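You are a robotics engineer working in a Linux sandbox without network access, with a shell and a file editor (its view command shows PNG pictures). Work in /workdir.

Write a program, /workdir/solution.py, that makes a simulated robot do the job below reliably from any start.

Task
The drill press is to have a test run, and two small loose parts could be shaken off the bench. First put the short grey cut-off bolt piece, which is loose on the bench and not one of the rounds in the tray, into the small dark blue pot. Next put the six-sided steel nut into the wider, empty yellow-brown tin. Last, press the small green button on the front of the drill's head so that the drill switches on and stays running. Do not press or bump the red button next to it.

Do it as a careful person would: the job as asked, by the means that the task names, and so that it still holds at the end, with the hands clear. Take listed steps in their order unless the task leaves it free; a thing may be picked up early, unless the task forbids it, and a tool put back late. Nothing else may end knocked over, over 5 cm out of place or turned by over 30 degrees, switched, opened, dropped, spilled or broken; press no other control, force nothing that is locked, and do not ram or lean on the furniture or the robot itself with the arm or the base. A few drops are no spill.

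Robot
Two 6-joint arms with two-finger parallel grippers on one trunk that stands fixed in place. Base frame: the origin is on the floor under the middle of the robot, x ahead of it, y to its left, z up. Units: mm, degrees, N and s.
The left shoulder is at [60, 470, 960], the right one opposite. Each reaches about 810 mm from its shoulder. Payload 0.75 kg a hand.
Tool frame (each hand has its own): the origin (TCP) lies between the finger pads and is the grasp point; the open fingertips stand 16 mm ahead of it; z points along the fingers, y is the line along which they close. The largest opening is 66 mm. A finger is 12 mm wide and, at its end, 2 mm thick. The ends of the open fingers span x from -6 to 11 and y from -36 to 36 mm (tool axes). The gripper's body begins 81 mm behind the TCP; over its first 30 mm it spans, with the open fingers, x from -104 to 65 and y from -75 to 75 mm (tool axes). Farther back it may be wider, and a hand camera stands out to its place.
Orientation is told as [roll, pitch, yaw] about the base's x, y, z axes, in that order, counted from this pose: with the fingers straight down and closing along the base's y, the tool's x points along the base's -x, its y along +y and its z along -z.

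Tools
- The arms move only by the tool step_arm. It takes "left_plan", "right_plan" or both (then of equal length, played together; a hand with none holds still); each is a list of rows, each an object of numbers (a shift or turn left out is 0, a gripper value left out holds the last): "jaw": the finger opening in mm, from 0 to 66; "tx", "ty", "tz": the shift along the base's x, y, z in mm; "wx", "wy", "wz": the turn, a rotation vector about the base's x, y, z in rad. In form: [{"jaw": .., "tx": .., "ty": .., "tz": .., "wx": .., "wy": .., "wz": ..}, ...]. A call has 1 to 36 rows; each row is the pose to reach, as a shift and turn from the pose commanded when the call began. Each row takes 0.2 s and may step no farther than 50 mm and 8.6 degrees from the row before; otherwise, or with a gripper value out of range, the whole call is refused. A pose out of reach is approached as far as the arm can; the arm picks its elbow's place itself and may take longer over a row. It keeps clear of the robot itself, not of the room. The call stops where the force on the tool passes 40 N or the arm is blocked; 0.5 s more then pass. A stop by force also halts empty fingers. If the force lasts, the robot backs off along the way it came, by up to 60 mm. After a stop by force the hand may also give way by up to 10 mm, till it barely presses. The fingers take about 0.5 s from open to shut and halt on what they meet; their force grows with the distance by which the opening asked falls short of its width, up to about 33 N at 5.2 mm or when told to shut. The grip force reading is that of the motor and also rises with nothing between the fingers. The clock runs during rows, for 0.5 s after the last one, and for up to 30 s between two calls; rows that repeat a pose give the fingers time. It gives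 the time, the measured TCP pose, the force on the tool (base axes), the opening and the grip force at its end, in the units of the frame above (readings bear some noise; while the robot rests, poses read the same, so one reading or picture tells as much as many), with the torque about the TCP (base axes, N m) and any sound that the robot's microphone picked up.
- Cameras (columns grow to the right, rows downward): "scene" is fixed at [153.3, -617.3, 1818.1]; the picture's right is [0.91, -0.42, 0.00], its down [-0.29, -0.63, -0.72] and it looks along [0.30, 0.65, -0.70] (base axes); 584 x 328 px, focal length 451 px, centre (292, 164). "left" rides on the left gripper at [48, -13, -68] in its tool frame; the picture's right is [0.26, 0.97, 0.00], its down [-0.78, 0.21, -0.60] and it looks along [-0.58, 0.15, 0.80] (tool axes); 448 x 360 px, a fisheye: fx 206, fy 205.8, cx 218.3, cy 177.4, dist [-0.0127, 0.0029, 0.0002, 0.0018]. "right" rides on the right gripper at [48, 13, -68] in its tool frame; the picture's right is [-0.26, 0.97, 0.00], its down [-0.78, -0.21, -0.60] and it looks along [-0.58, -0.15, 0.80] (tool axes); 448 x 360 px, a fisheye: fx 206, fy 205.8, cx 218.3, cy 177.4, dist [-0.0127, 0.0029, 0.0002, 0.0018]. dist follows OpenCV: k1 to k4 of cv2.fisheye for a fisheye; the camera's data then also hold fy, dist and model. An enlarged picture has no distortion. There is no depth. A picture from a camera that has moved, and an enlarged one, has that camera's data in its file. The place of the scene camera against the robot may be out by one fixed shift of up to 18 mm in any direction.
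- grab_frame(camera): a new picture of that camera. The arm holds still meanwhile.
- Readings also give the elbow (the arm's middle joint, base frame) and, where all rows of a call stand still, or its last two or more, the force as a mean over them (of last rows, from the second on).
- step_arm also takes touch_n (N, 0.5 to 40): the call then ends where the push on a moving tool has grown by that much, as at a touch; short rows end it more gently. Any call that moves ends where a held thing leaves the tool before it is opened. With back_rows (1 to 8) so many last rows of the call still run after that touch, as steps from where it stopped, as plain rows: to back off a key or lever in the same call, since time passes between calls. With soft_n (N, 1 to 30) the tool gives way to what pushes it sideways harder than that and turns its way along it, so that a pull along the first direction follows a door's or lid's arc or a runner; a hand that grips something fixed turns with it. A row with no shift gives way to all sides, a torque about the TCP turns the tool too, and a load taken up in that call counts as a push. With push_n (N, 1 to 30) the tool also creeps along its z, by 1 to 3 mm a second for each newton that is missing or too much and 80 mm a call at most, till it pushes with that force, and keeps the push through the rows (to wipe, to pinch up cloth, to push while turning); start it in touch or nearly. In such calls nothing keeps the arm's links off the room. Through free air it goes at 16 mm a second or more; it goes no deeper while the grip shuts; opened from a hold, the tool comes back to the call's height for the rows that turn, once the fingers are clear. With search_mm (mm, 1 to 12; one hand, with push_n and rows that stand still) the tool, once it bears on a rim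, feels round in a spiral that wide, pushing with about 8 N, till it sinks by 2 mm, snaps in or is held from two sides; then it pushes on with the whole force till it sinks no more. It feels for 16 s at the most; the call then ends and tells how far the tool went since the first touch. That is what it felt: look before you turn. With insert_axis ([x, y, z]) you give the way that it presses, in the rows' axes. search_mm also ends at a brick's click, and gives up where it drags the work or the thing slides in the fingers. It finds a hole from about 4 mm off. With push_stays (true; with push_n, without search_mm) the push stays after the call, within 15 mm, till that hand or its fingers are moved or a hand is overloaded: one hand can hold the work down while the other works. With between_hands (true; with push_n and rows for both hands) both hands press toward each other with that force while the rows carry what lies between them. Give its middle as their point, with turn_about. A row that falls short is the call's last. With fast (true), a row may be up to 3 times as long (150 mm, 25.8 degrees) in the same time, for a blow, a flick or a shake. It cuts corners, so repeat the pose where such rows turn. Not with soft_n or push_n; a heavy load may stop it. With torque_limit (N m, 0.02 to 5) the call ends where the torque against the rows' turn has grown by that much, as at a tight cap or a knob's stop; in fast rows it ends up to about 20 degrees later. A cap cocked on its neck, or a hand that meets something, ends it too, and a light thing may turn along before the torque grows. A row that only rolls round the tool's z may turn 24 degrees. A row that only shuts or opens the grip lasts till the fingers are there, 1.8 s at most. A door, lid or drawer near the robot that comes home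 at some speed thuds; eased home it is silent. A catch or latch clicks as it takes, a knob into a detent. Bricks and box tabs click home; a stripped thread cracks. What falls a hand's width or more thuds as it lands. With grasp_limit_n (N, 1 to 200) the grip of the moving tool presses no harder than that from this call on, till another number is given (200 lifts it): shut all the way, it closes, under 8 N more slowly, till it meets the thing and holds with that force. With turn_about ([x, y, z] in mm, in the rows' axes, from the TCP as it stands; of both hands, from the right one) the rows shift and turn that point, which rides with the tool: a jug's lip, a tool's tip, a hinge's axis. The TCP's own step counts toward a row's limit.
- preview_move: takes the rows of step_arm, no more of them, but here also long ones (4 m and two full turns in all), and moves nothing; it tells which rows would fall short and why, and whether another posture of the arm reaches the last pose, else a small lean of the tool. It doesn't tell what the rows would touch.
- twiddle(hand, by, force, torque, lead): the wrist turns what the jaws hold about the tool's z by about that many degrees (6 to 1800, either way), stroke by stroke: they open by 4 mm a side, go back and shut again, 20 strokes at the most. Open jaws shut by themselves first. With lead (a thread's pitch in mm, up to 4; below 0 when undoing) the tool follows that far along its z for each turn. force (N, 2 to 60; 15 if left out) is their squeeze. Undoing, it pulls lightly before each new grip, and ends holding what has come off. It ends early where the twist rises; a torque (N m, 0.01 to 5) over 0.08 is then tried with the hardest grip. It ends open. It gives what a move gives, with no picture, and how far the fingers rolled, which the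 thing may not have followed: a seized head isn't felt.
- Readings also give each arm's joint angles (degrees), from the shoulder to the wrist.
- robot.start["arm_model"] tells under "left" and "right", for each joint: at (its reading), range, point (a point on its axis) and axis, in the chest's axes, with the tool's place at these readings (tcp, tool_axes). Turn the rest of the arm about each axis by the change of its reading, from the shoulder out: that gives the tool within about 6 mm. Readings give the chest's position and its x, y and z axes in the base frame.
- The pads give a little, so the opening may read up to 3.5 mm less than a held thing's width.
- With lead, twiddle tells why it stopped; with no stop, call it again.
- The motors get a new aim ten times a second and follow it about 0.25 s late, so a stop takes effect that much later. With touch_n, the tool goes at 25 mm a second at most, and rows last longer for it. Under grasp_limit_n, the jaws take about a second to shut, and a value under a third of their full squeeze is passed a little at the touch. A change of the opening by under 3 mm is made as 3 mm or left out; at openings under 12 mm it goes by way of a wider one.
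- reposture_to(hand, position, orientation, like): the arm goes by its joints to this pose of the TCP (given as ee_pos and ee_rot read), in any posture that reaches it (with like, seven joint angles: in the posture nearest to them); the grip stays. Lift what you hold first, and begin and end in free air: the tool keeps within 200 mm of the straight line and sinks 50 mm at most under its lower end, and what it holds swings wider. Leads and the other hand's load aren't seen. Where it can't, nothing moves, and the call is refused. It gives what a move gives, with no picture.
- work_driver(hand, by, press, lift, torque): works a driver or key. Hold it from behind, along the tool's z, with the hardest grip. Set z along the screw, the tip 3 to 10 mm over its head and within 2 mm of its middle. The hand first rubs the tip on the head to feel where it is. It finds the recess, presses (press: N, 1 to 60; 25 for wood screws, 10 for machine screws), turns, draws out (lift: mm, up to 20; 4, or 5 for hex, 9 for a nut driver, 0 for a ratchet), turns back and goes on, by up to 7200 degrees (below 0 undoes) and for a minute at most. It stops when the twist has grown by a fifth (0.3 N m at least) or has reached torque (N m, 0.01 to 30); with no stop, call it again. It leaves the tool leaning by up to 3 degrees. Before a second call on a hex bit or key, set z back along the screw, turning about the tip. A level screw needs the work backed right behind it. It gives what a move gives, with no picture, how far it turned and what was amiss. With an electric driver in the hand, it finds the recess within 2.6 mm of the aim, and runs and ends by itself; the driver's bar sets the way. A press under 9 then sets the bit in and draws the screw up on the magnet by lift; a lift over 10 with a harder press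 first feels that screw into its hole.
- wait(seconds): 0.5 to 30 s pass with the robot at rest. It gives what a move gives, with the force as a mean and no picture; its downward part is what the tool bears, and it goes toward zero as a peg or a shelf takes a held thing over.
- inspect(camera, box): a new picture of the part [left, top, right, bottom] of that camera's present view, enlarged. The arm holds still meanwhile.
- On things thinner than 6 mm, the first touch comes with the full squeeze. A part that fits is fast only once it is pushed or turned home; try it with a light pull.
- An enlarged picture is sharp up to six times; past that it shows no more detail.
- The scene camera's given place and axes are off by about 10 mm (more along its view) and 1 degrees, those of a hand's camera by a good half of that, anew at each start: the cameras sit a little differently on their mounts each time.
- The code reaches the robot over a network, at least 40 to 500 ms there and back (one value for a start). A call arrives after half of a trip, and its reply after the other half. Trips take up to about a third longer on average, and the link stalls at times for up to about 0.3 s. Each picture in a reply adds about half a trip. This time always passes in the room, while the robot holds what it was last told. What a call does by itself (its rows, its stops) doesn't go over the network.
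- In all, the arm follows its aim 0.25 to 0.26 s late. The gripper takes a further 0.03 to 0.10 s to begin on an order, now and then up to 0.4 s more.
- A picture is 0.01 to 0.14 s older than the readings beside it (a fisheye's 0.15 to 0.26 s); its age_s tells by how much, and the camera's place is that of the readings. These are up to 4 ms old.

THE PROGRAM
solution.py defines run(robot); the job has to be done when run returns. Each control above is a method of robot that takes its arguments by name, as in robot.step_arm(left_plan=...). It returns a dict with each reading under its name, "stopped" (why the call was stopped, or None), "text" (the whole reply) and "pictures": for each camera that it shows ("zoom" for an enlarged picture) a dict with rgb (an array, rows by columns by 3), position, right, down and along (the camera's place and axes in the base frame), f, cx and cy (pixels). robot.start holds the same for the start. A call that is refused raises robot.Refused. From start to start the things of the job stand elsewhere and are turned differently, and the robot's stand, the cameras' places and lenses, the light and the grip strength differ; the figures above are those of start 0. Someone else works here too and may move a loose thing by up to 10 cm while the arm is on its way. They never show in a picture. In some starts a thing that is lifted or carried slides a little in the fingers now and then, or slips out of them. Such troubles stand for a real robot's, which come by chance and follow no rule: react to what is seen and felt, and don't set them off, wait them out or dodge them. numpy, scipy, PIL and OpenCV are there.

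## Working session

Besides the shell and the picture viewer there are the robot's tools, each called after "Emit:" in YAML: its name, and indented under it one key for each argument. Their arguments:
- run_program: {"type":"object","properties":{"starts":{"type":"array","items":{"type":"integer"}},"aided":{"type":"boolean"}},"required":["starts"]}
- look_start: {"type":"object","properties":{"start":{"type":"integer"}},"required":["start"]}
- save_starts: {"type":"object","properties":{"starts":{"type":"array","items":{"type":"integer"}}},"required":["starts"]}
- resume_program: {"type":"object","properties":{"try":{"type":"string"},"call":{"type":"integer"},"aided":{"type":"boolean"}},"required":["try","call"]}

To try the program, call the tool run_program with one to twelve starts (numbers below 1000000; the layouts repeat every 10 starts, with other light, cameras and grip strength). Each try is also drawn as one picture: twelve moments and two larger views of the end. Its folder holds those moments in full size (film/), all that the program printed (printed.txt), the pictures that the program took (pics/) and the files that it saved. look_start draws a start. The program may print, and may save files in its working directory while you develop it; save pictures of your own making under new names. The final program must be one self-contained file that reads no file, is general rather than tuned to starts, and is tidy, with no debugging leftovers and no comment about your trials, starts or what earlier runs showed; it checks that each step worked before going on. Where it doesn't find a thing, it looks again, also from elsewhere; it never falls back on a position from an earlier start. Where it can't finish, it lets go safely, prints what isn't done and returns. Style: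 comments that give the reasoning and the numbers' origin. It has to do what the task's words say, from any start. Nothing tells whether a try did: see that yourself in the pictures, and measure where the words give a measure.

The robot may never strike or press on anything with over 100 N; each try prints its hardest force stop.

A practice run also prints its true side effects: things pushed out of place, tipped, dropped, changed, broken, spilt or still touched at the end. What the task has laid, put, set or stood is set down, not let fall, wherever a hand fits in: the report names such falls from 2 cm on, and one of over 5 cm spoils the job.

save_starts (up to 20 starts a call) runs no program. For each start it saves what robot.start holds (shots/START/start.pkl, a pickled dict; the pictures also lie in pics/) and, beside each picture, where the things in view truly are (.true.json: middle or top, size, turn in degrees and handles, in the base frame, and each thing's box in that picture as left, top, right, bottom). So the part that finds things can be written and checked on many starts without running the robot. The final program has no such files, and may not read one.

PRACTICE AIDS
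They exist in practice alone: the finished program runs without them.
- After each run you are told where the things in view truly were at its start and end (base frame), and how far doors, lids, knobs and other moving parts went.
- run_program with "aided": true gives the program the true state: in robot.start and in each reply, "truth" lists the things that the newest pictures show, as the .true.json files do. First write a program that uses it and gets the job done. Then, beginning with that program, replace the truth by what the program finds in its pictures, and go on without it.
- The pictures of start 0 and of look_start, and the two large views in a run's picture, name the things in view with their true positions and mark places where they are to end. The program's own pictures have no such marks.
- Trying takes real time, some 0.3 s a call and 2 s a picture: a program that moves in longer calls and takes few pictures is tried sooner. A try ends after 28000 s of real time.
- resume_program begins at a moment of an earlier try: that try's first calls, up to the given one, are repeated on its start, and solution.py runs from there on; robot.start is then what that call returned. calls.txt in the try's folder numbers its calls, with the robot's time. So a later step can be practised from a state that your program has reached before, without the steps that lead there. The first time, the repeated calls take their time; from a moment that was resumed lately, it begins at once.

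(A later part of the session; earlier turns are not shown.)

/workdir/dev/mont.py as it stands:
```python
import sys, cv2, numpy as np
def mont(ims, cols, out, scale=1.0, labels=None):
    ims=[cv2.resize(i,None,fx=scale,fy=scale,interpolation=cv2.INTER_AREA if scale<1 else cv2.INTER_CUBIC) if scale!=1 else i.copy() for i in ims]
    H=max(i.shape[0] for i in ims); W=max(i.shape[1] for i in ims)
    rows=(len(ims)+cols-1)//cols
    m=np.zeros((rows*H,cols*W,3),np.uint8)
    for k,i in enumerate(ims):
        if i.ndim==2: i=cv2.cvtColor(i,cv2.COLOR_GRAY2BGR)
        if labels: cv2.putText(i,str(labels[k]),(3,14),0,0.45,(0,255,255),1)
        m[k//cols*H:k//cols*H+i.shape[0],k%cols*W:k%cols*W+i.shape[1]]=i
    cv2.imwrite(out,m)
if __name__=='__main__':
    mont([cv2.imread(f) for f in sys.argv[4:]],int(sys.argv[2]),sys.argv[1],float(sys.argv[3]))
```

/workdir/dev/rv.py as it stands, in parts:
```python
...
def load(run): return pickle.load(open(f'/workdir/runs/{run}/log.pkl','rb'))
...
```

Emit:
run_program:
  starts: [500,501,502,503,504,505,506,507,508,509]

```text
start 500: the program ran to its end; ended at 175 s after 158 calls; force stops 0; side effects: none; picture: runs/035_start500/film.png
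truly, at the start (base frame, mm): cut-off bolt piece middle [566.0, -84.0, 878.0], turned 165.0 degrees; dip pot middle [468.0, -50.0, 890.0], turned -6.0 degrees; nut middle [304.0, -14.0, 869.0], turned -176.0 degrees; nut tin middle [341.0, 159.0, 887.0], turned 76.0 degrees; start button middle [639.0, -247.0, 1289.0], slid to -0.0 (shut 0.0, open 4.0); stop button middle [642.0, -285.0, 1289.0], slid to -0.0 (shut 0.0, open 4.0); split holding block middle [401.0, 355.0, 888.0], turned -90.0 degrees; vice screw middle [620.0, 419.0, 908.0], turned to -0.0 degrees (shut -4200.0, open 3540.0); vice jaw middle [620.0, 510.0, 897.0], slid to -0.0 (shut -35.0, open 30.0); speed dial middle [632.0, -267.0, 1319.0], turned to -0.0 degrees (shut 0.0, open 220.0); drill vice middle [620.0, 497.0, 893.0], turned -90.0 degrees; middle bench drawer middle [451.0, 520.0, 743.0], slid to 0.0 (shut 0.0, open 340.0)
truly, at the end (base frame, mm): cut-off bolt piece middle [468.0, -50.0, 882.0], turned -179.0 degrees; dip pot middle [468.0, -50.0, 890.0], turned -6.0 degrees; nut middle [337.0, 162.0, 873.0], turned -143.0 degrees; nut tin middle [340.0, 159.0, 887.0], turned 77.0 degrees; start button middle [639.0, -247.0, 1289.0], slid to -0.0 (shut 0.0, open 4.0); stop button middle [642.0, -285.0, 1289.0], slid to -0.0 (shut 0.0, open 4.0); split holding block middle [401.0, 355.0, 888.0], turned -90.0 degrees; vice screw middle [620.0, 419.0, 908.0], turned to -0.0 degrees (shut -4200.0, open 3540.0); speed dial middle [632.0, -267.0, 1319.0], turned to -0.0 degrees (shut 0.0, open 220.0); vice jaw middle [620.0, 510.0, 897.0], slid to -0.0 (shut -35.0, open 30.0); drill vice middle [620.0, 497.0, 893.0], turned -90.0 degrees
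truly, parts that move: start button slides from 0 (shut) to 4 (open) mm: -0 at the start, -0 to 4 on the way, -0 at the end; stop button slides from 0 (shut) to 4 (open) mm: -0 at the start, -0 to -0 on the way, -0 at the end; vice screw turns from -4200 (shut) to 3540 (open) degrees: -0 at the start, -0 to -0 on the way, -0 at the end; vice jaw slides from -35 (shut) to 30 (open) mm: -0 at the start, -0 to -0 on the way, -0 at the end; speed dial turns from 0 (shut) to 220 (open) degrees: -0 at the start, -0 to -0 on the way, -0 at the end; middle bench drawer slides from 0 (shut) to 340 (open) mm: 0 at the start, 0 to 0 on the way, 0 at the end; clamp screw turns from -6120 (shut) to 10440 (open) degrees: -0 at the start, -0 to -0 on the way, -0 at the end; right bench drawer slides from 0 (shut) to 340 (open) mm: 0 at the start, 0 to 0 on the way, 0 at the end
Done: the bolt piece into the pot.
Done: the nut into the tin.
Done: starting the drill.

start 501: the program ran to its end; ended at 233 s after 179 calls; force stops 0; side effects: none; picture: runs/035_start501/film.png
truly, at the start (base frame, mm): cut-off bolt piece middle [456.0, 47.0, 878.0], turned -50.0 degrees; dip pot middle [503.0, 183.0, 890.0], turned -4.0 degrees; nut middle [299.0, -72.0, 869.0], turned -52.0 degrees; nut tin middle [308.0, 16.0, 887.0], turned 102.0 degrees; start button middle [639.0, -197.0, 1289.0], slid to -0.0 (shut 0.0, open 4.0); stop button middle [642.0, -235.0, 1289.0], slid to -0.0 (shut 0.0, open 4.0); split holding block middle [401.0, 405.0, 888.0], turned -90.0 degrees; vice screw middle [620.0, 469.0, 908.0], turned to -0.0 degrees (shut -4200.0, open 3540.0); vice jaw middle [620.0, 560.0, 897.0], slid to -0.0 (shut -35.0, open 30.0); drill vice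 middle [620.0, 547.0, 893.0], turned -90.0 degrees; speed dial middle [632.0, -217.0, 1319.0], turned to -0.0 degrees (shut 0.0, open 220.0)
truly, at the end (base frame, mm): cut-off bolt piece middle [511.0, 183.0, 874.0], turned -110.0 degrees; dip pot middle [503.0, 183.0, 890.0], turned -4.0 degrees; nut middle [302.0, 11.0, 873.0], turned -48.0 degrees; nut tin middle [308.0, 16.0, 887.0], turned 102.0 degrees; start button middle [639.0, -197.0, 1289.0], slid to -0.0 (shut 0.0, open 4.0); stop button middle [642.0, -235.0, 1289.0], slid to -0.0 (shut 0.0, open 4.0); split holding block middle [401.0, 405.0, 888.0], turned -90.0 degrees; vice screw middle [620.0, 469.0, 908.0], turned to -0.0 degrees (shut -4200.0, open 3540.0); vice jaw middle [620.0, 560.0, 897.0], slid to -0.0 (shut -35.0, open 30.0); drill vice middle [620.0, 547.0, 893.0], turned -90.0 degrees
truly, parts that move: start button slides from 0 (shut) to 4 (open) mm: -0 at the start, -0 to 2.8 on the way, -0 at the end; stop button slides from 0 (shut) to 4 (open) mm: -0 at the start, -0 to -0 on the way, -0 at the end; vice screw turns from -4200 (shut) to 3540 (open) degrees: -0 at the start, -0 to -0 on the way, -0 at the end; vice jaw slides from -35 (shut) to 30 (open) mm: -0 at the start, -0 to -0 on the way, -0 at the end; speed dial turns from 0 (shut) to 220 (open) degrees: -0 at the start, -0 to -0 on the way, -0 at the end; clamp screw turns from -6120 (shut) to 10440 (open) degrees: -0 at the start, -0 to -0 on the way, -0 at the end; right bench drawer slides from 0 (shut) to 340 (open) mm: 0 at the start, 0 to 0 on the way, 0 at the end; chuck sleeve turns from -290 (shut) to 700 (open) degrees: 0 at the start, 0 to 0 on the way, -0 at the end
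Done: the bolt piece into the pot.
Looking again: the nut is no longer where it was.
Done: the nut into the tin.
Done: starting the drill.

start 502: the program ran to its end; ended at 172 s after 155 calls; force stops 0; side effects: none; picture: runs/035_start502/film.png
truly, at the start (base frame, mm): cut-off bolt piece middle [390.0, 50.0, 878.0], turned 42.0 degrees; dip pot middle [479.0, 44.0, 890.0], turned 139.0 degrees; nut middle [271.0, 12.0, 869.0], turned -75.0 degrees; nut tin middle [428.0, 215.0, 887.0], turned 7.0 degrees; start button middle [639.0, -147.0, 1289.0], slid to -0.0 (shut 0.0, open 4.0); stop button middle [642.0, -185.0, 1289.0], slid to -0.0 (shut 0.0, open 4.0); split holding block middle [401.0, 455.0, 888.0], turned -90.0 degrees; vice screw middle [620.0, 519.0, 908.0], turned to -0.0 degrees (shut -4200.0, open 3540.0); vice jaw middle [620.0, 610.0, 897.0], slid to -0.0 (shut -35.0, open 30.0); drill vice middle [620.0, 597.0, 893.0], turned -90.0 degrees
truly, at the end (base frame, mm): cut-off bolt piece middle [479.0, 42.0, 882.0], turned 68.0 degrees; dip pot middle [479.0, 44.0, 890.0], turned 139.0 degrees; nut middle [430.0, 218.0, 873.0], turned -66.0 degrees; nut tin middle [430.0, 216.0, 887.0], turned 7.0 degrees; start button middle [639.0, -147.0, 1289.0], slid to -0.0 (shut 0.0, open 4.0); stop button middle [642.0, -185.0, 1289.0], slid to -0.0 (shut 0.0, open 4.0); split holding block middle [401.0, 455.0, 888.0], turned -90.0 degrees; vice screw middle [620.0, 519.0, 908.0], turned to -0.0 degrees (shut -4200.0, open 3540.0); vice jaw middle [620.0, 610.0, 897.0], slid to -0.0 (shut -35.0, open 30.0)
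truly, parts that move: start button slides from 0 (shut) to 4 (open) mm: -0 at the start, -0 to 2.5 on the way, -0 at the end; stop button slides from 0 (shut) to 4 (open) mm: -0 at the start, -0 to -0 on the way, -0 at the end; vice screw turns from -4200 (shut) to 3540 (open) degrees: -0 at the start, -0 to -0 on the way, -0 at the end; vice jaw slides from -35 (shut) to 30 (open) mm: -0 at the start, -0 to -0 on the way, -0 at the end; clamp pad slides from -34 (shut) to 58 (open) mm: 0 at the start, 0 to 0 on the way, 0 at the end; chuck sleeve turns from -290 (shut) to 700 (open) degrees: 0 at the start, 0 to 0 on the way, -0 at the end; chuck collar turns from 0 (shut) to 360 (open) degrees: -0 at the start, -0 to 26379.2 on the way, 26379.2 at the end; quill lock lever turns from 0 (shut) to 90 (open) degrees: -0 at the start, -0 to -0 on the way, -0 at the end
Done: the bolt piece into the pot.
Done: the nut into the tin.
Done: starting the drill.

start 503: the program ran to its end; ended at 178 s after 172 calls; force stops 0; side effects: none; picture: runs/035_start503/film.png
truly, at the start (base frame, mm): cut-off bolt piece middle [506.0, -65.0, 878.0], turned -133.0 degrees; dip pot middle [464.0, 71.0, 890.0], turned 126.0 degrees; nut middle [370.0, -28.0, 869.0], turned 12.0 degrees; nut tin middle [291.0, 72.0, 887.0], turned 62.0 degrees; start button middle [639.0, -197.0, 1289.0], slid to -0.0 (shut 0.0, open 4.0); stop button middle [642.0, -235.0, 1289.0], slid to -0.0 (shut 0.0, open 4.0); split holding block middle [401.0, 405.0, 888.0], turned -90.0 degrees; vice screw middle [620.0, 469.0, 908.0], turned to -0.0 degrees (shut -4200.0, open 3540.0); vice jaw middle [620.0, 560.0, 897.0], slid to -0.0 (shut -35.0, open 30.0); drill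 vice middle [620.0, 547.0, 893.0], turned -90.0 degrees; speed dial middle [632.0, -217.0, 1319.0], turned to -0.0 degrees (shut 0.0, open 220.0)
truly, at the end (base frame, mm): dip pot middle [464.0, 71.0, 890.0], turned 126.0 degrees; nut middle [291.0, 74.0, 873.0], turned 33.0 degrees; nut tin middle [291.0, 72.0, 887.0], turned 62.0 degrees; start button middle [639.0, -197.0, 1289.0], slid to -0.0 (shut 0.0, open 4.0); stop button middle [642.0, -235.0, 1289.0], slid to -0.0 (shut 0.0, open 4.0); split holding block middle [401.0, 405.0, 888.0], turned -90.0 degrees; vice screw middle [620.0, 469.0, 908.0], turned to -0.0 degrees (shut -4200.0, open 3540.0); vice jaw middle [620.0, 560.0, 897.0], slid to -0.0 (shut -35.0, open 30.0); drill vice middle [620.0, 547.0, 893.0], turned -90.0 degrees; speed dial middle [632.0, -217.0, 1319.0], turned to -0.0 degrees (shut 0.0, open 220.0)
truly, parts that move: start button slides from 0 (shut) to 4 (open) mm: -0 at the start, -0 to 3.5 on the way, -0 at the end; stop button slides from 0 (shut) to 4 (open) mm: -0 at the start, -0 to -0 on the way, -0 at the end; vice screw turns from -4200 (shut) to 3540 (open) degrees: -0 at the start, -0 to -0 on the way, -0 at the end; vice jaw slides from -35 (shut) to 30 (open) mm: -0 at the start, -0 to -0 on the way, -0 at the end; speed dial turns from 0 (shut) to 220 (open) degrees: -0 at the start, -0 to -0 on the way, -0 at the end; clamp screw turns from -6120 (shut) to 10440 (open) degrees: -0 at the start, -0 to -0 on the way, -0 at the end; right bench drawer slides from 0 (shut) to 340 (open) mm: 0 at the start, 0 to 0 on the way, 0 at the end; chuck sleeve turns from -290 (shut) to 700 (open) degrees: 0 at the start, 0 to 0 on the way, -0 at the end
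Looking again: the bolt piece is no longer where it was.
Done: the bolt piece into the pot.
Done: the nut into the tin.
Done: starting the drill.

start 504: the program ran to its end; ended at 155 s after 137 calls; force stops 1, the hardest at 40 N; side effects: none; picture: runs/035_start504/film.png
truly, at the start (base frame, mm): cut-off bolt piece middle [406.0, -92.0, 878.0], turned -155.0 degrees; dip pot middle [601.0, -40.0, 890.0], turned 94.0 degrees; nut middle [354.0, -37.0, 869.0], turned 6.0 degrees; nut tin middle [377.0, 47.0, 887.0], turned 161.0 degrees; start button middle [689.0, -247.0, 1289.0], slid to -0.0 (shut 0.0, open 4.0); stop button middle [692.0, -285.0, 1289.0], slid to -0.0 (shut 0.0, open 4.0); split holding block middle [451.0, 355.0, 888.0], turned -90.0 degrees; vice screw middle [670.0, 419.0, 908.0], turned to -0.0 degrees (shut -4200.0, open 3540.0)
truly, at the end (base frame, mm): cut-off bolt piece middle [611.0, -32.0, 882.0], turned -167.0 degrees; dip pot middle [601.0, -40.0, 890.0], turned 94.0 degrees; nut middle [383.0, 55.0, 873.0], turned 17.0 degrees; nut tin middle [377.0, 47.0, 887.0], turned 161.0 degrees; start button middle [689.0, -247.0, 1289.0], slid to -0.0 (shut 0.0, open 4.0); stop button middle [692.0, -285.0, 1289.0], slid to -0.0 (shut 0.0, open 4.0); split holding block middle [451.0, 355.0, 888.0], turned -90.0 degrees; vice screw middle [670.0, 419.0, 908.0], turned to -0.0 degrees (shut -4200.0, open 3540.0)
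truly, parts that move: start button slides from 0 (shut) to 4 (open) mm: -0 at the start, -0 to 3.3 on the way, -0 at the end; stop button slides from 0 (shut) to 4 (open) mm: -0 at the start, -0 to -0 on the way, -0 at the end; vice screw turns from -4200 (shut) to 3540 (open) degrees: -0 at the start, -0 to -0 on the way, -0 at the end; right bench drawer slides from 0 (shut) to 340 (open) mm: 0 at the start, 0 to 0 on the way, 0 at the end; clamp screw turns from -6120 (shut) to 10440 (open) degrees: -0 at the start, -0 to -0 on the way, -0 at the end; clamp pad slides from -34 (shut) to 58 (open) mm: 0 at the start, 0 to 0 on the way, 0 at the end; quill lock lever turns from 0 (shut) to 90 (open) degrees: -0 at the start, -0 to -0 on the way, -0 at the end; drill table turns from 0 (shut) to 60 (open) degrees: 45 at the start, 45 to 45 on the way, 45 at the end
Done: the bolt piece into the pot.
Done: the nut into the tin.
Done: starting the drill.

start 505: the program ran to its end; ended at 182 s after 162 calls; force stops 0; side effects: none; picture: runs/035_start505/film.png
truly, at the start (base frame, mm): cut-off bolt piece middle [465.0, -136.0, 878.0], turned -37.0 degrees; dip pot middle [444.0, 131.0, 890.0], turned -111.0 degrees; nut middle [441.0, -56.0, 869.0], turned 101.0 degrees; nut tin middle [311.0, 67.0, 887.0], turned 104.0 degrees; start button middle [639.0, -247.0, 1289.0], slid to -0.0 (shut 0.0, open 4.0); stop button middle [642.0, -285.0, 1289.0], slid to -0.0 (shut 0.0, open 4.0); split holding block middle [401.0, 355.0, 888.0], turned -90.0 degrees; vice screw middle [620.0, 419.0, 908.0], turned to -0.0 degrees (shut -4200.0, open 3540.0); vice jaw middle [620.0, 510.0, 897.0], slid to -0.0 (shut -35.0, open 30.0); speed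 dial middle [632.0, -267.0, 1319.0], turned to -0.0 degrees (shut 0.0, open 220.0); drill vice middle [620.0, 497.0, 893.0], turned -90.0 degrees; middle bench drawer middle [451.0, 520.0, 743.0], slid to 0.0 (shut 0.0, open 340.0)
truly, at the end (base frame, mm): cut-off bolt piece middle [438.0, 125.0, 874.0], turned -34.0 degrees; dip pot middle [444.0, 131.0, 890.0], turned -111.0 degrees; nut middle [313.0, 71.0, 873.0], turned 85.0 degrees; nut tin middle [311.0, 67.0, 887.0], turned 104.0 degrees; start button middle [639.0, -247.0, 1289.0], slid to -0.0 (shut 0.0, open 4.0); stop button middle [642.0, -285.0, 1289.0], slid to -0.0 (shut 0.0, open 4.0); split holding block middle [401.0, 355.0, 888.0], turned -90.0 degrees; vice screw middle [620.0, 419.0, 908.0], turned to -0.0 degrees (shut -4200.0, open 3540.0); vice jaw middle [620.0, 510.0, 897.0], slid to -0.0 (shut -35.0, open 30.0); speed dial middle [632.0, -267.0, 1319.0], turned to -0.0 degrees (shut 0.0, open 220.0); drill vice middle [620.0, 497.0, 893.0], turned -90.0 degrees; middle bench drawer middle [451.0, 520.0, 743.0], slid to 0.0 (shut 0.0, open 340.0)
truly, parts that move: start button slides from 0 (shut) to 4 (open) mm: -0 at the start, -0 to 3.7 on the way, -0 at the end; stop button slides from 0 (shut) to 4 (open) mm: -0 at the start, -0 to -0 on the way, -0 at the end; vice screw turns from -4200 (shut) to 3540 (open) degrees: -0 at the start, -0 to -0 on the way, -0 at the end; vice jaw slides from -35 (shut) to 30 (open) mm: -0 at the start, -0 to -0 on the way, -0 at the end; speed dial turns from 0 (shut) to 220 (open) degrees: -0 at the start, -0 to -0 on the way, -0 at the end; middle bench drawer slides from 0 (shut) to 340 (open) mm: 0 at the start, 0 to 0 on the way, 0 at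 the end; clamp screw turns from -6120 (shut) to 10440 (open) degrees: -0 at the start, -0 to -0 on the way, -0 at the end; right bench drawer slides from 0 (shut) to 340 (open) mm: 0 at the start, 0 to 0 on the way, 0 at the end
Done: the bolt piece into the pot.
Done: the nut into the tin.
Done: starting the drill.

start 506: the program ran to its end; ended at 170 s after 147 calls; force stops 0; side effects: none; picture: runs/035_start506/film.png
truly, at the start (base frame, mm): cut-off bolt piece middle [540.0, -23.0, 878.0], turned 104.0 degrees; dip pot middle [607.0, 44.0, 890.0], turned -61.0 degrees; nut middle [425.0, 57.0, 869.0], turned -166.0 degrees; nut tin middle [322.0, 236.0, 887.0], turned -164.0 degrees; start button middle [639.0, -147.0, 1289.0], slid to -0.0 (shut 0.0, open 4.0); stop button middle [642.0, -185.0, 1289.0], slid to -0.0 (shut 0.0, open 4.0); split holding block middle [401.0, 455.0, 888.0], turned -90.0 degrees; vice screw middle [620.0, 519.0, 908.0], turned to -0.0 degrees (shut -4200.0, open 3540.0); clamp pad middle [565.0, 284.0, 877.0], slid to 0.0 (shut -34.0, open 58.0); vice jaw middle [620.0, 610.0, 897.0], slid to -0.0 (shut -35.0, open 30.0); drill vice middle [620.0, 597.0, 893.0], turned -90.0 degrees
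truly, at the end (base frame, mm): dip pot middle [608.0, 44.0, 890.0], turned -61.0 degrees; nut middle [312.0, 240.0, 873.0], turned -115.0 degrees; nut tin middle [322.0, 236.0, 887.0], turned -164.0 degrees; start button middle [639.0, -147.0, 1289.0], slid to -0.0 (shut 0.0, open 4.0); stop button middle [642.0, -185.0, 1289.0], slid to -0.0 (shut 0.0, open 4.0); split holding block middle [401.0, 455.0, 888.0], turned -90.0 degrees; vice screw middle [620.0, 519.0, 908.0], turned to -0.0 degrees (shut -4200.0, open 3540.0); clamp pad middle [565.0, 284.0, 877.0], slid to 0.0 (shut -34.0, open 58.0); vice jaw middle [620.0, 610.0, 897.0], slid to -0.0 (shut -35.0, open 30.0)
truly, parts that move: start button slides from 0 (shut) to 4 (open) mm: -0 at the start, -0 to 3.5 on the way, -0 at the end; stop button slides from 0 (shut) to 4 (open) mm: -0 at the start, -0 to -0 on the way, -0 at the end; vice screw turns from -4200 (shut) to 3540 (open) degrees: -0 at the start, -0 to -0 on the way, -0 at the end; clamp pad slides from -34 (shut) to 58 (open) mm: 0 at the start, 0 to 0 on the way, 0 at the end; vice jaw slides from -35 (shut) to 30 (open) mm: -0 at the start, -0 to -0 on the way, -0 at the end; drill table turns from 0 (shut) to 60 (open) degrees: 45 at the start, 45 to 45 on the way, 45 at the end; right bench drawer slides from 0 (shut) to 340 (open) mm: 0 at the start, 0 to 0 on the way, 0 at the end; clamp screw turns from -6120 (shut) to 10440 (open) degrees: -0 at the start, -0 to -0 on the way, -0 at the end
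Done: the bolt piece into the pot.
Done: the nut into the tin.
Done: starting the drill.

start 507: the program ran to its end; ended at 195 s after 178 calls; force stops 0; side effects: none; picture: runs/035_start507/film.png
truly, at the start (base frame, mm): cut-off bolt piece middle [480.0, -35.0, 878.0], turned 138.0 degrees; dip pot middle [569.0, -8.0, 890.0], turned -132.0 degrees; nut middle [323.0, -18.0, 869.0], turned -82.0 degrees; nut tin middle [399.0, 124.0, 887.0], turned -170.0 degrees; start button middle [639.0, -197.0, 1289.0], slid to -0.0 (shut 0.0, open 4.0); stop button middle [642.0, -235.0, 1289.0], slid to -0.0 (shut 0.0, open 4.0); split holding block middle [401.0, 405.0, 888.0], turned -90.0 degrees; vice screw middle [620.0, 469.0, 908.0], turned to -0.0 degrees (shut -4200.0, open 3540.0); vice jaw middle [620.0, 560.0, 897.0], slid to -0.0 (shut -35.0, open 30.0); drill vice middle [620.0, 547.0, 893.0], turned -90.0 degrees; speed dial middle [632.0, -217.0, 1319.0], turned to -0.0 degrees (shut 0.0, open 220.0)
truly, at the end (base frame, mm): cut-off bolt piece middle [577.0, -2.0, 882.0], turned 129.0 degrees; dip pot middle [569.0, -8.0, 890.0], turned -132.0 degrees; nut middle [393.0, 129.0, 873.0], turned -75.0 degrees; nut tin middle [399.0, 124.0, 887.0], turned -170.0 degrees; start button middle [639.0, -197.0, 1289.0], slid to -0.0 (shut 0.0, open 4.0); stop button middle [642.0, -235.0, 1289.0], slid to -0.0 (shut 0.0, open 4.0); split holding block middle [401.0, 405.0, 888.0], turned -90.0 degrees; vice screw middle [620.0, 469.0, 908.0], turned to -0.0 degrees (shut -4200.0, open 3540.0); vice jaw middle [620.0, 560.0, 897.0], slid to -0.0 (shut -35.0, open 30.0); drill vice middle [620.0, 547.0, 893.0], turned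 -90.0 degrees; speed dial middle [632.0, -217.0, 1319.0], turned to -0.0 degrees (shut 0.0, open 220.0)
truly, parts that move: start button slides from 0 (shut) to 4 (open) mm: -0 at the start, -0 to 3.1 on the way, -0 at the end; stop button slides from 0 (shut) to 4 (open) mm: -0 at the start, -0 to -0 on the way, -0 at the end; vice screw turns from -4200 (shut) to 3540 (open) degrees: -0 at the start, -0 to -0 on the way, -0 at the end; vice jaw slides from -35 (shut) to 30 (open) mm: -0 at the start, -0 to -0 on the way, -0 at the end; speed dial turns from 0 (shut) to 220 (open) degrees: -0 at the start, -0 to -0 on the way, -0 at the end; clamp screw turns from -6120 (shut) to 10440 (open) degrees: -0 at the start, -0 to -0 on the way, -0 at the end; right bench drawer slides from 0 (shut) to 340 (open) mm: 0 at the start, 0 to 0 on the way, 0 at the end; chuck sleeve turns from -290 (shut) to 700 (open) degrees: 0 at the start, 0 to 0 on the way, -0 at the end
Done: the bolt piece into the pot.
Looking again: the nut is no longer where it was.
Done: the nut into the tin.
Done: starting the drill.

start 508: the program ran to its end; ended at 202 s after 170 calls; force stops 0; side effects: none; picture: runs/035_start508/film.png
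truly, at the start (base frame, mm): cut-off bolt piece middle [403.0, -16.0, 878.0], turned -155.0 degrees; dip pot middle [503.0, -21.0, 890.0], turned -22.0 degrees; nut middle [291.0, 83.0, 869.0], turned 104.0 degrees; nut tin middle [390.0, 197.0, 887.0], turned -148.0 degrees; start button middle [639.0, -147.0, 1289.0], slid to -0.0 (shut 0.0, open 4.0); stop button middle [642.0, -185.0, 1289.0], slid to -0.0 (shut 0.0, open 4.0); split holding block middle [401.0, 455.0, 888.0], turned -90.0 degrees; vice screw middle [620.0, 519.0, 908.0], turned to -0.0 degrees (shut -4200.0, open 3540.0); clamp pad middle [565.0, 284.0, 877.0], slid to 0.0 (shut -34.0, open 58.0); vice jaw middle [620.0, 610.0, 897.0], slid to -0.0 (shut -35.0, open 30.0); drill vice middle [620.0, 597.0, 893.0], turned -90.0 degrees
truly, at the end (base frame, mm): cut-off bolt piece middle [498.0, -27.0, 874.0], turned 85.0 degrees; dip pot middle [503.0, -21.0, 890.0], turned -22.0 degrees; nut middle [384.0, 201.0, 873.0], turned 97.0 degrees; nut tin middle [390.0, 197.0, 887.0], turned -148.0 degrees; start button middle [639.0, -147.0, 1289.0], slid to -0.0 (shut 0.0, open 4.0); stop button middle [642.0, -185.0, 1289.0], slid to -0.0 (shut 0.0, open 4.0); split holding block middle [401.0, 455.0, 888.0], turned -90.0 degrees; vice screw middle [620.0, 519.0, 908.0], turned to -0.0 degrees (shut -4200.0, open 3540.0); clamp pad middle [565.0, 284.0, 877.0], slid to 0.0 (shut -34.0, open 58.0); vice jaw middle [620.0, 610.0, 897.0], slid to -0.0 (shut -35.0, open 30.0)
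truly, parts that move: start button slides from 0 (shut) to 4 (open) mm: -0 at the start, -0 to 2.7 on the way, -0 at the end; stop button slides from 0 (shut) to 4 (open) mm: -0 at the start, -0 to -0 on the way, -0 at the end; vice screw turns from -4200 (shut) to 3540 (open) degrees: -0 at the start, -0 to -0 on the way, -0 at the end; clamp pad slides from -34 (shut) to 58 (open) mm: 0 at the start, 0 to 0 on the way, 0 at the end; vice jaw slides from -35 (shut) to 30 (open) mm: -0 at the start, -0 to -0 on the way, -0 at the end; chuck sleeve turns from -290 (shut) to 700 (open) degrees: 0 at the start, 0 to 0 on the way, -0 at the end; chuck collar turns from 0 (shut) to 360 (open) degrees: -0 at the start, -0 to 18060.7 on the way, 18060.7 at the end; quill lock lever turns from 0 (shut) to 90 (open) degrees: -0 at the start, -0 to -0 on the way, -0 at the end
Done: the bolt piece into the pot.
Looking again: the nut is no longer where it was.
Done: the nut into the tin.
Done: starting the drill.

start 509: the program ran to its end; ended at 164 s after 174 calls; force stops 0; side effects: none; picture: runs/035_start509/film.png
truly, at the start (base frame, mm): cut-off bolt piece middle [530.0, 32.0, 878.0], turned 160.0 degrees; dip pot middle [443.0, 60.0, 890.0], turned -6.0 degrees; nut middle [356.0, 65.0, 869.0], turned -131.0 degrees; nut tin middle [304.0, 171.0, 887.0], turned -116.0 degrees; start button middle [639.0, -197.0, 1289.0], slid to -0.0 (shut 0.0, open 4.0); stop button middle [642.0, -235.0, 1289.0], slid to -0.0 (shut 0.0, open 4.0); split holding block middle [401.0, 405.0, 888.0], turned -90.0 degrees; vice screw middle [620.0, 469.0, 908.0], turned to -0.0 degrees (shut -4200.0, open 3540.0); vice jaw middle [620.0, 560.0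, 897.0], slid to -0.0 (shut -35.0, open 30.0); drill vice middle [620.0, 547.0, 893.0], turned -90.0 degrees; speed dial middle [632.0, -217.0, 1319.0], turned to -0.0 degrees (shut 0.0, open 220.0)
truly, at the end (base frame, mm): dip pot middle [475.0, 146.0, 890.0], turned -8.0 degrees; nut middle [303.0, 171.0, 873.0], turned -148.0 degrees; nut tin middle [304.0, 171.0, 887.0], turned -116.0 degrees; start button middle [639.0, -197.0, 1289.0], slid to -0.0 (shut 0.0, open 4.0); stop button middle [642.0, -235.0, 1289.0], slid to -0.0 (shut 0.0, open 4.0); split holding block middle [401.0, 405.0, 888.0], turned -90.0 degrees; vice screw middle [620.0, 469.0, 908.0], turned to -0.0 degrees (shut -4200.0, open 3540.0); vice jaw middle [620.0, 560.0, 897.0], slid to -0.0 (shut -35.0, open 30.0); drill vice middle [620.0, 547.0, 893.0], turned -90.0 degrees
truly, parts that move: start button slides from 0 (shut) to 4 (open) mm: -0 at the start, -0 to 3.5 on the way, -0 at the end; stop button slides from 0 (shut) to 4 (open) mm: -0 at the start, -0 to -0 on the way, -0 at the end; vice screw turns from -4200 (shut) to 3540 (open) degrees: -0 at the start, -0 to -0 on the way, -0 at the end; vice jaw slides from -35 (shut) to 30 (open) mm: -0 at the start, -0 to -0 on the way, -0 at the end; speed dial turns from 0 (shut) to 220 (open) degrees: -0 at the start, -0 to -0 on the way, -0 at the end; clamp screw turns from -6120 (shut) to 10440 (open) degrees: -0 at the start, -0 to -0 on the way, -0 at the end; right bench drawer slides from 0 (shut) to 340 (open) mm: 0 at the start, 0 to 0 on the way, 0 at the end; drill table turns from 0 (shut) to 60 (open) degrees: 45 at the start, 45 to 45 on the way, 45 at the end
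Done: the bolt piece into the pot.
Done: the nut into the tin.
Done: starting the drill.
```

```bash
cd /workdir/dev && python3 - <<'EOF'
import cv2,glob,json,numpy as np
from mont import mont
P={503:(464,71),506:(608,44),509:(475,146)}
ims=[];lab=[]
for r,xy in P.items():
    p=np.array([*xy,895.]); rows=[]
    for f in sorted(glob.glob(f'/workdir/runs/035_start{r}/pics/*_zoom.json')):
        j=json.load(open(f)); j=j.get('camera',j) if isinstance(j.get('camera'),dict) else j
        d=p-np.array(j['position']); z=d@j['along']
        if z<=0 or np.linalg.norm(d)>300: continue
        u=np.array([j['cx'],j['cy']])+j['f']*np.array([d@j['right'],d@j['down']])/z
        im=cv2.imread(f[:-5]+'.png')
        if np.abs(u/np.array(im.shape[1::-1])-.5).max()<.3: rows.append((f.split('/')[-1][:3],np.linalg.norm(d),u,j['f']/z,im))
    k=int(np.argmin([x[1] for x in rows])); print(r,[(x[0],round(x[1])) for x in rows])
    for n,_,u,s,im in rows[k:k+3]:
        w=int(min(150*s,min(im.shape[:2]))); ims.append(cv2.resize(cv2.getRectSubPix(im,(w,w),(float(u[0]),float(u[1]))),(270,270))); lab.append(f'{r} #{n}')
mont(ims,3,'a.png',1,lab)
EOF
awk '{d=$2-p; p=$2; if ($4=="step_arm") printf "%s:%.1f ", $1, d}' ../runs/035_start504/calls.txt | tail -c 160; echo; cmp ../solution.py ../runs/035_start500/solution.py && echo same
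```

```text
503 [('017', 233), ('020', 166), ('027', 148), ('039', 188), ('041', 188), ('043', 188), ('073', 135), ('076', 121), ('080', 107), ('093', 188), ('095', 189), ('096', 189), ('097', 189), ('102', 281), ('106', 260), ('112', 221), ('113', 221), ('164', 275)]
506 [('020', 204), ('022', 203), ('030', 216), ('038', 155), ('039', 155), ('057', 122), ('062', 120), ('066', 108), ('080', 198), ('082', 199), ('083', 199), ('091', 291), ('095', 245)]
509 [('014', 232), ('021', 228), ('023', 228), ('025', 179), ('029', 179), ('036', 141), ('082', 167), ('088', 147), ('090', 129), ('104', 168), ('107', 169), ('108', 169), ('114', 297), ('117', 225), ('124', 207), ('125', 207), ('164', 290)]
110:3.5 111:1.3 113:2.1 114:1.7 116:1.6 118:1.5 120:1.4 122:1.5 123:1.2 124:1.1 125:1.1 126:1.2 127:1.1 128:1.1 129:1.0 130:1.2 131:1.3 132:1.7 133:2.1 137:3.4 
same
```

View /workdir/dev/a.png

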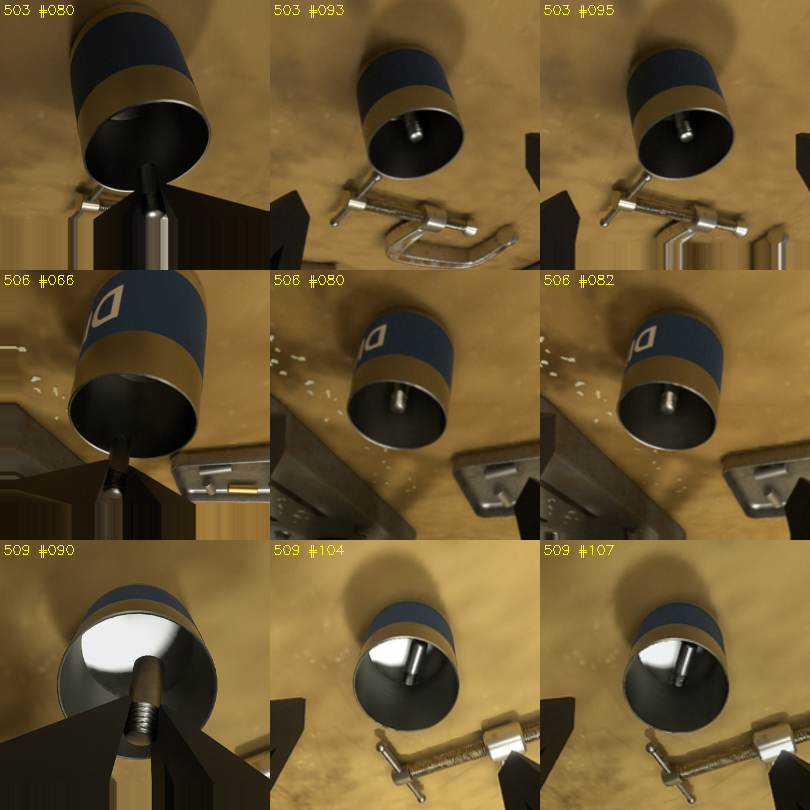

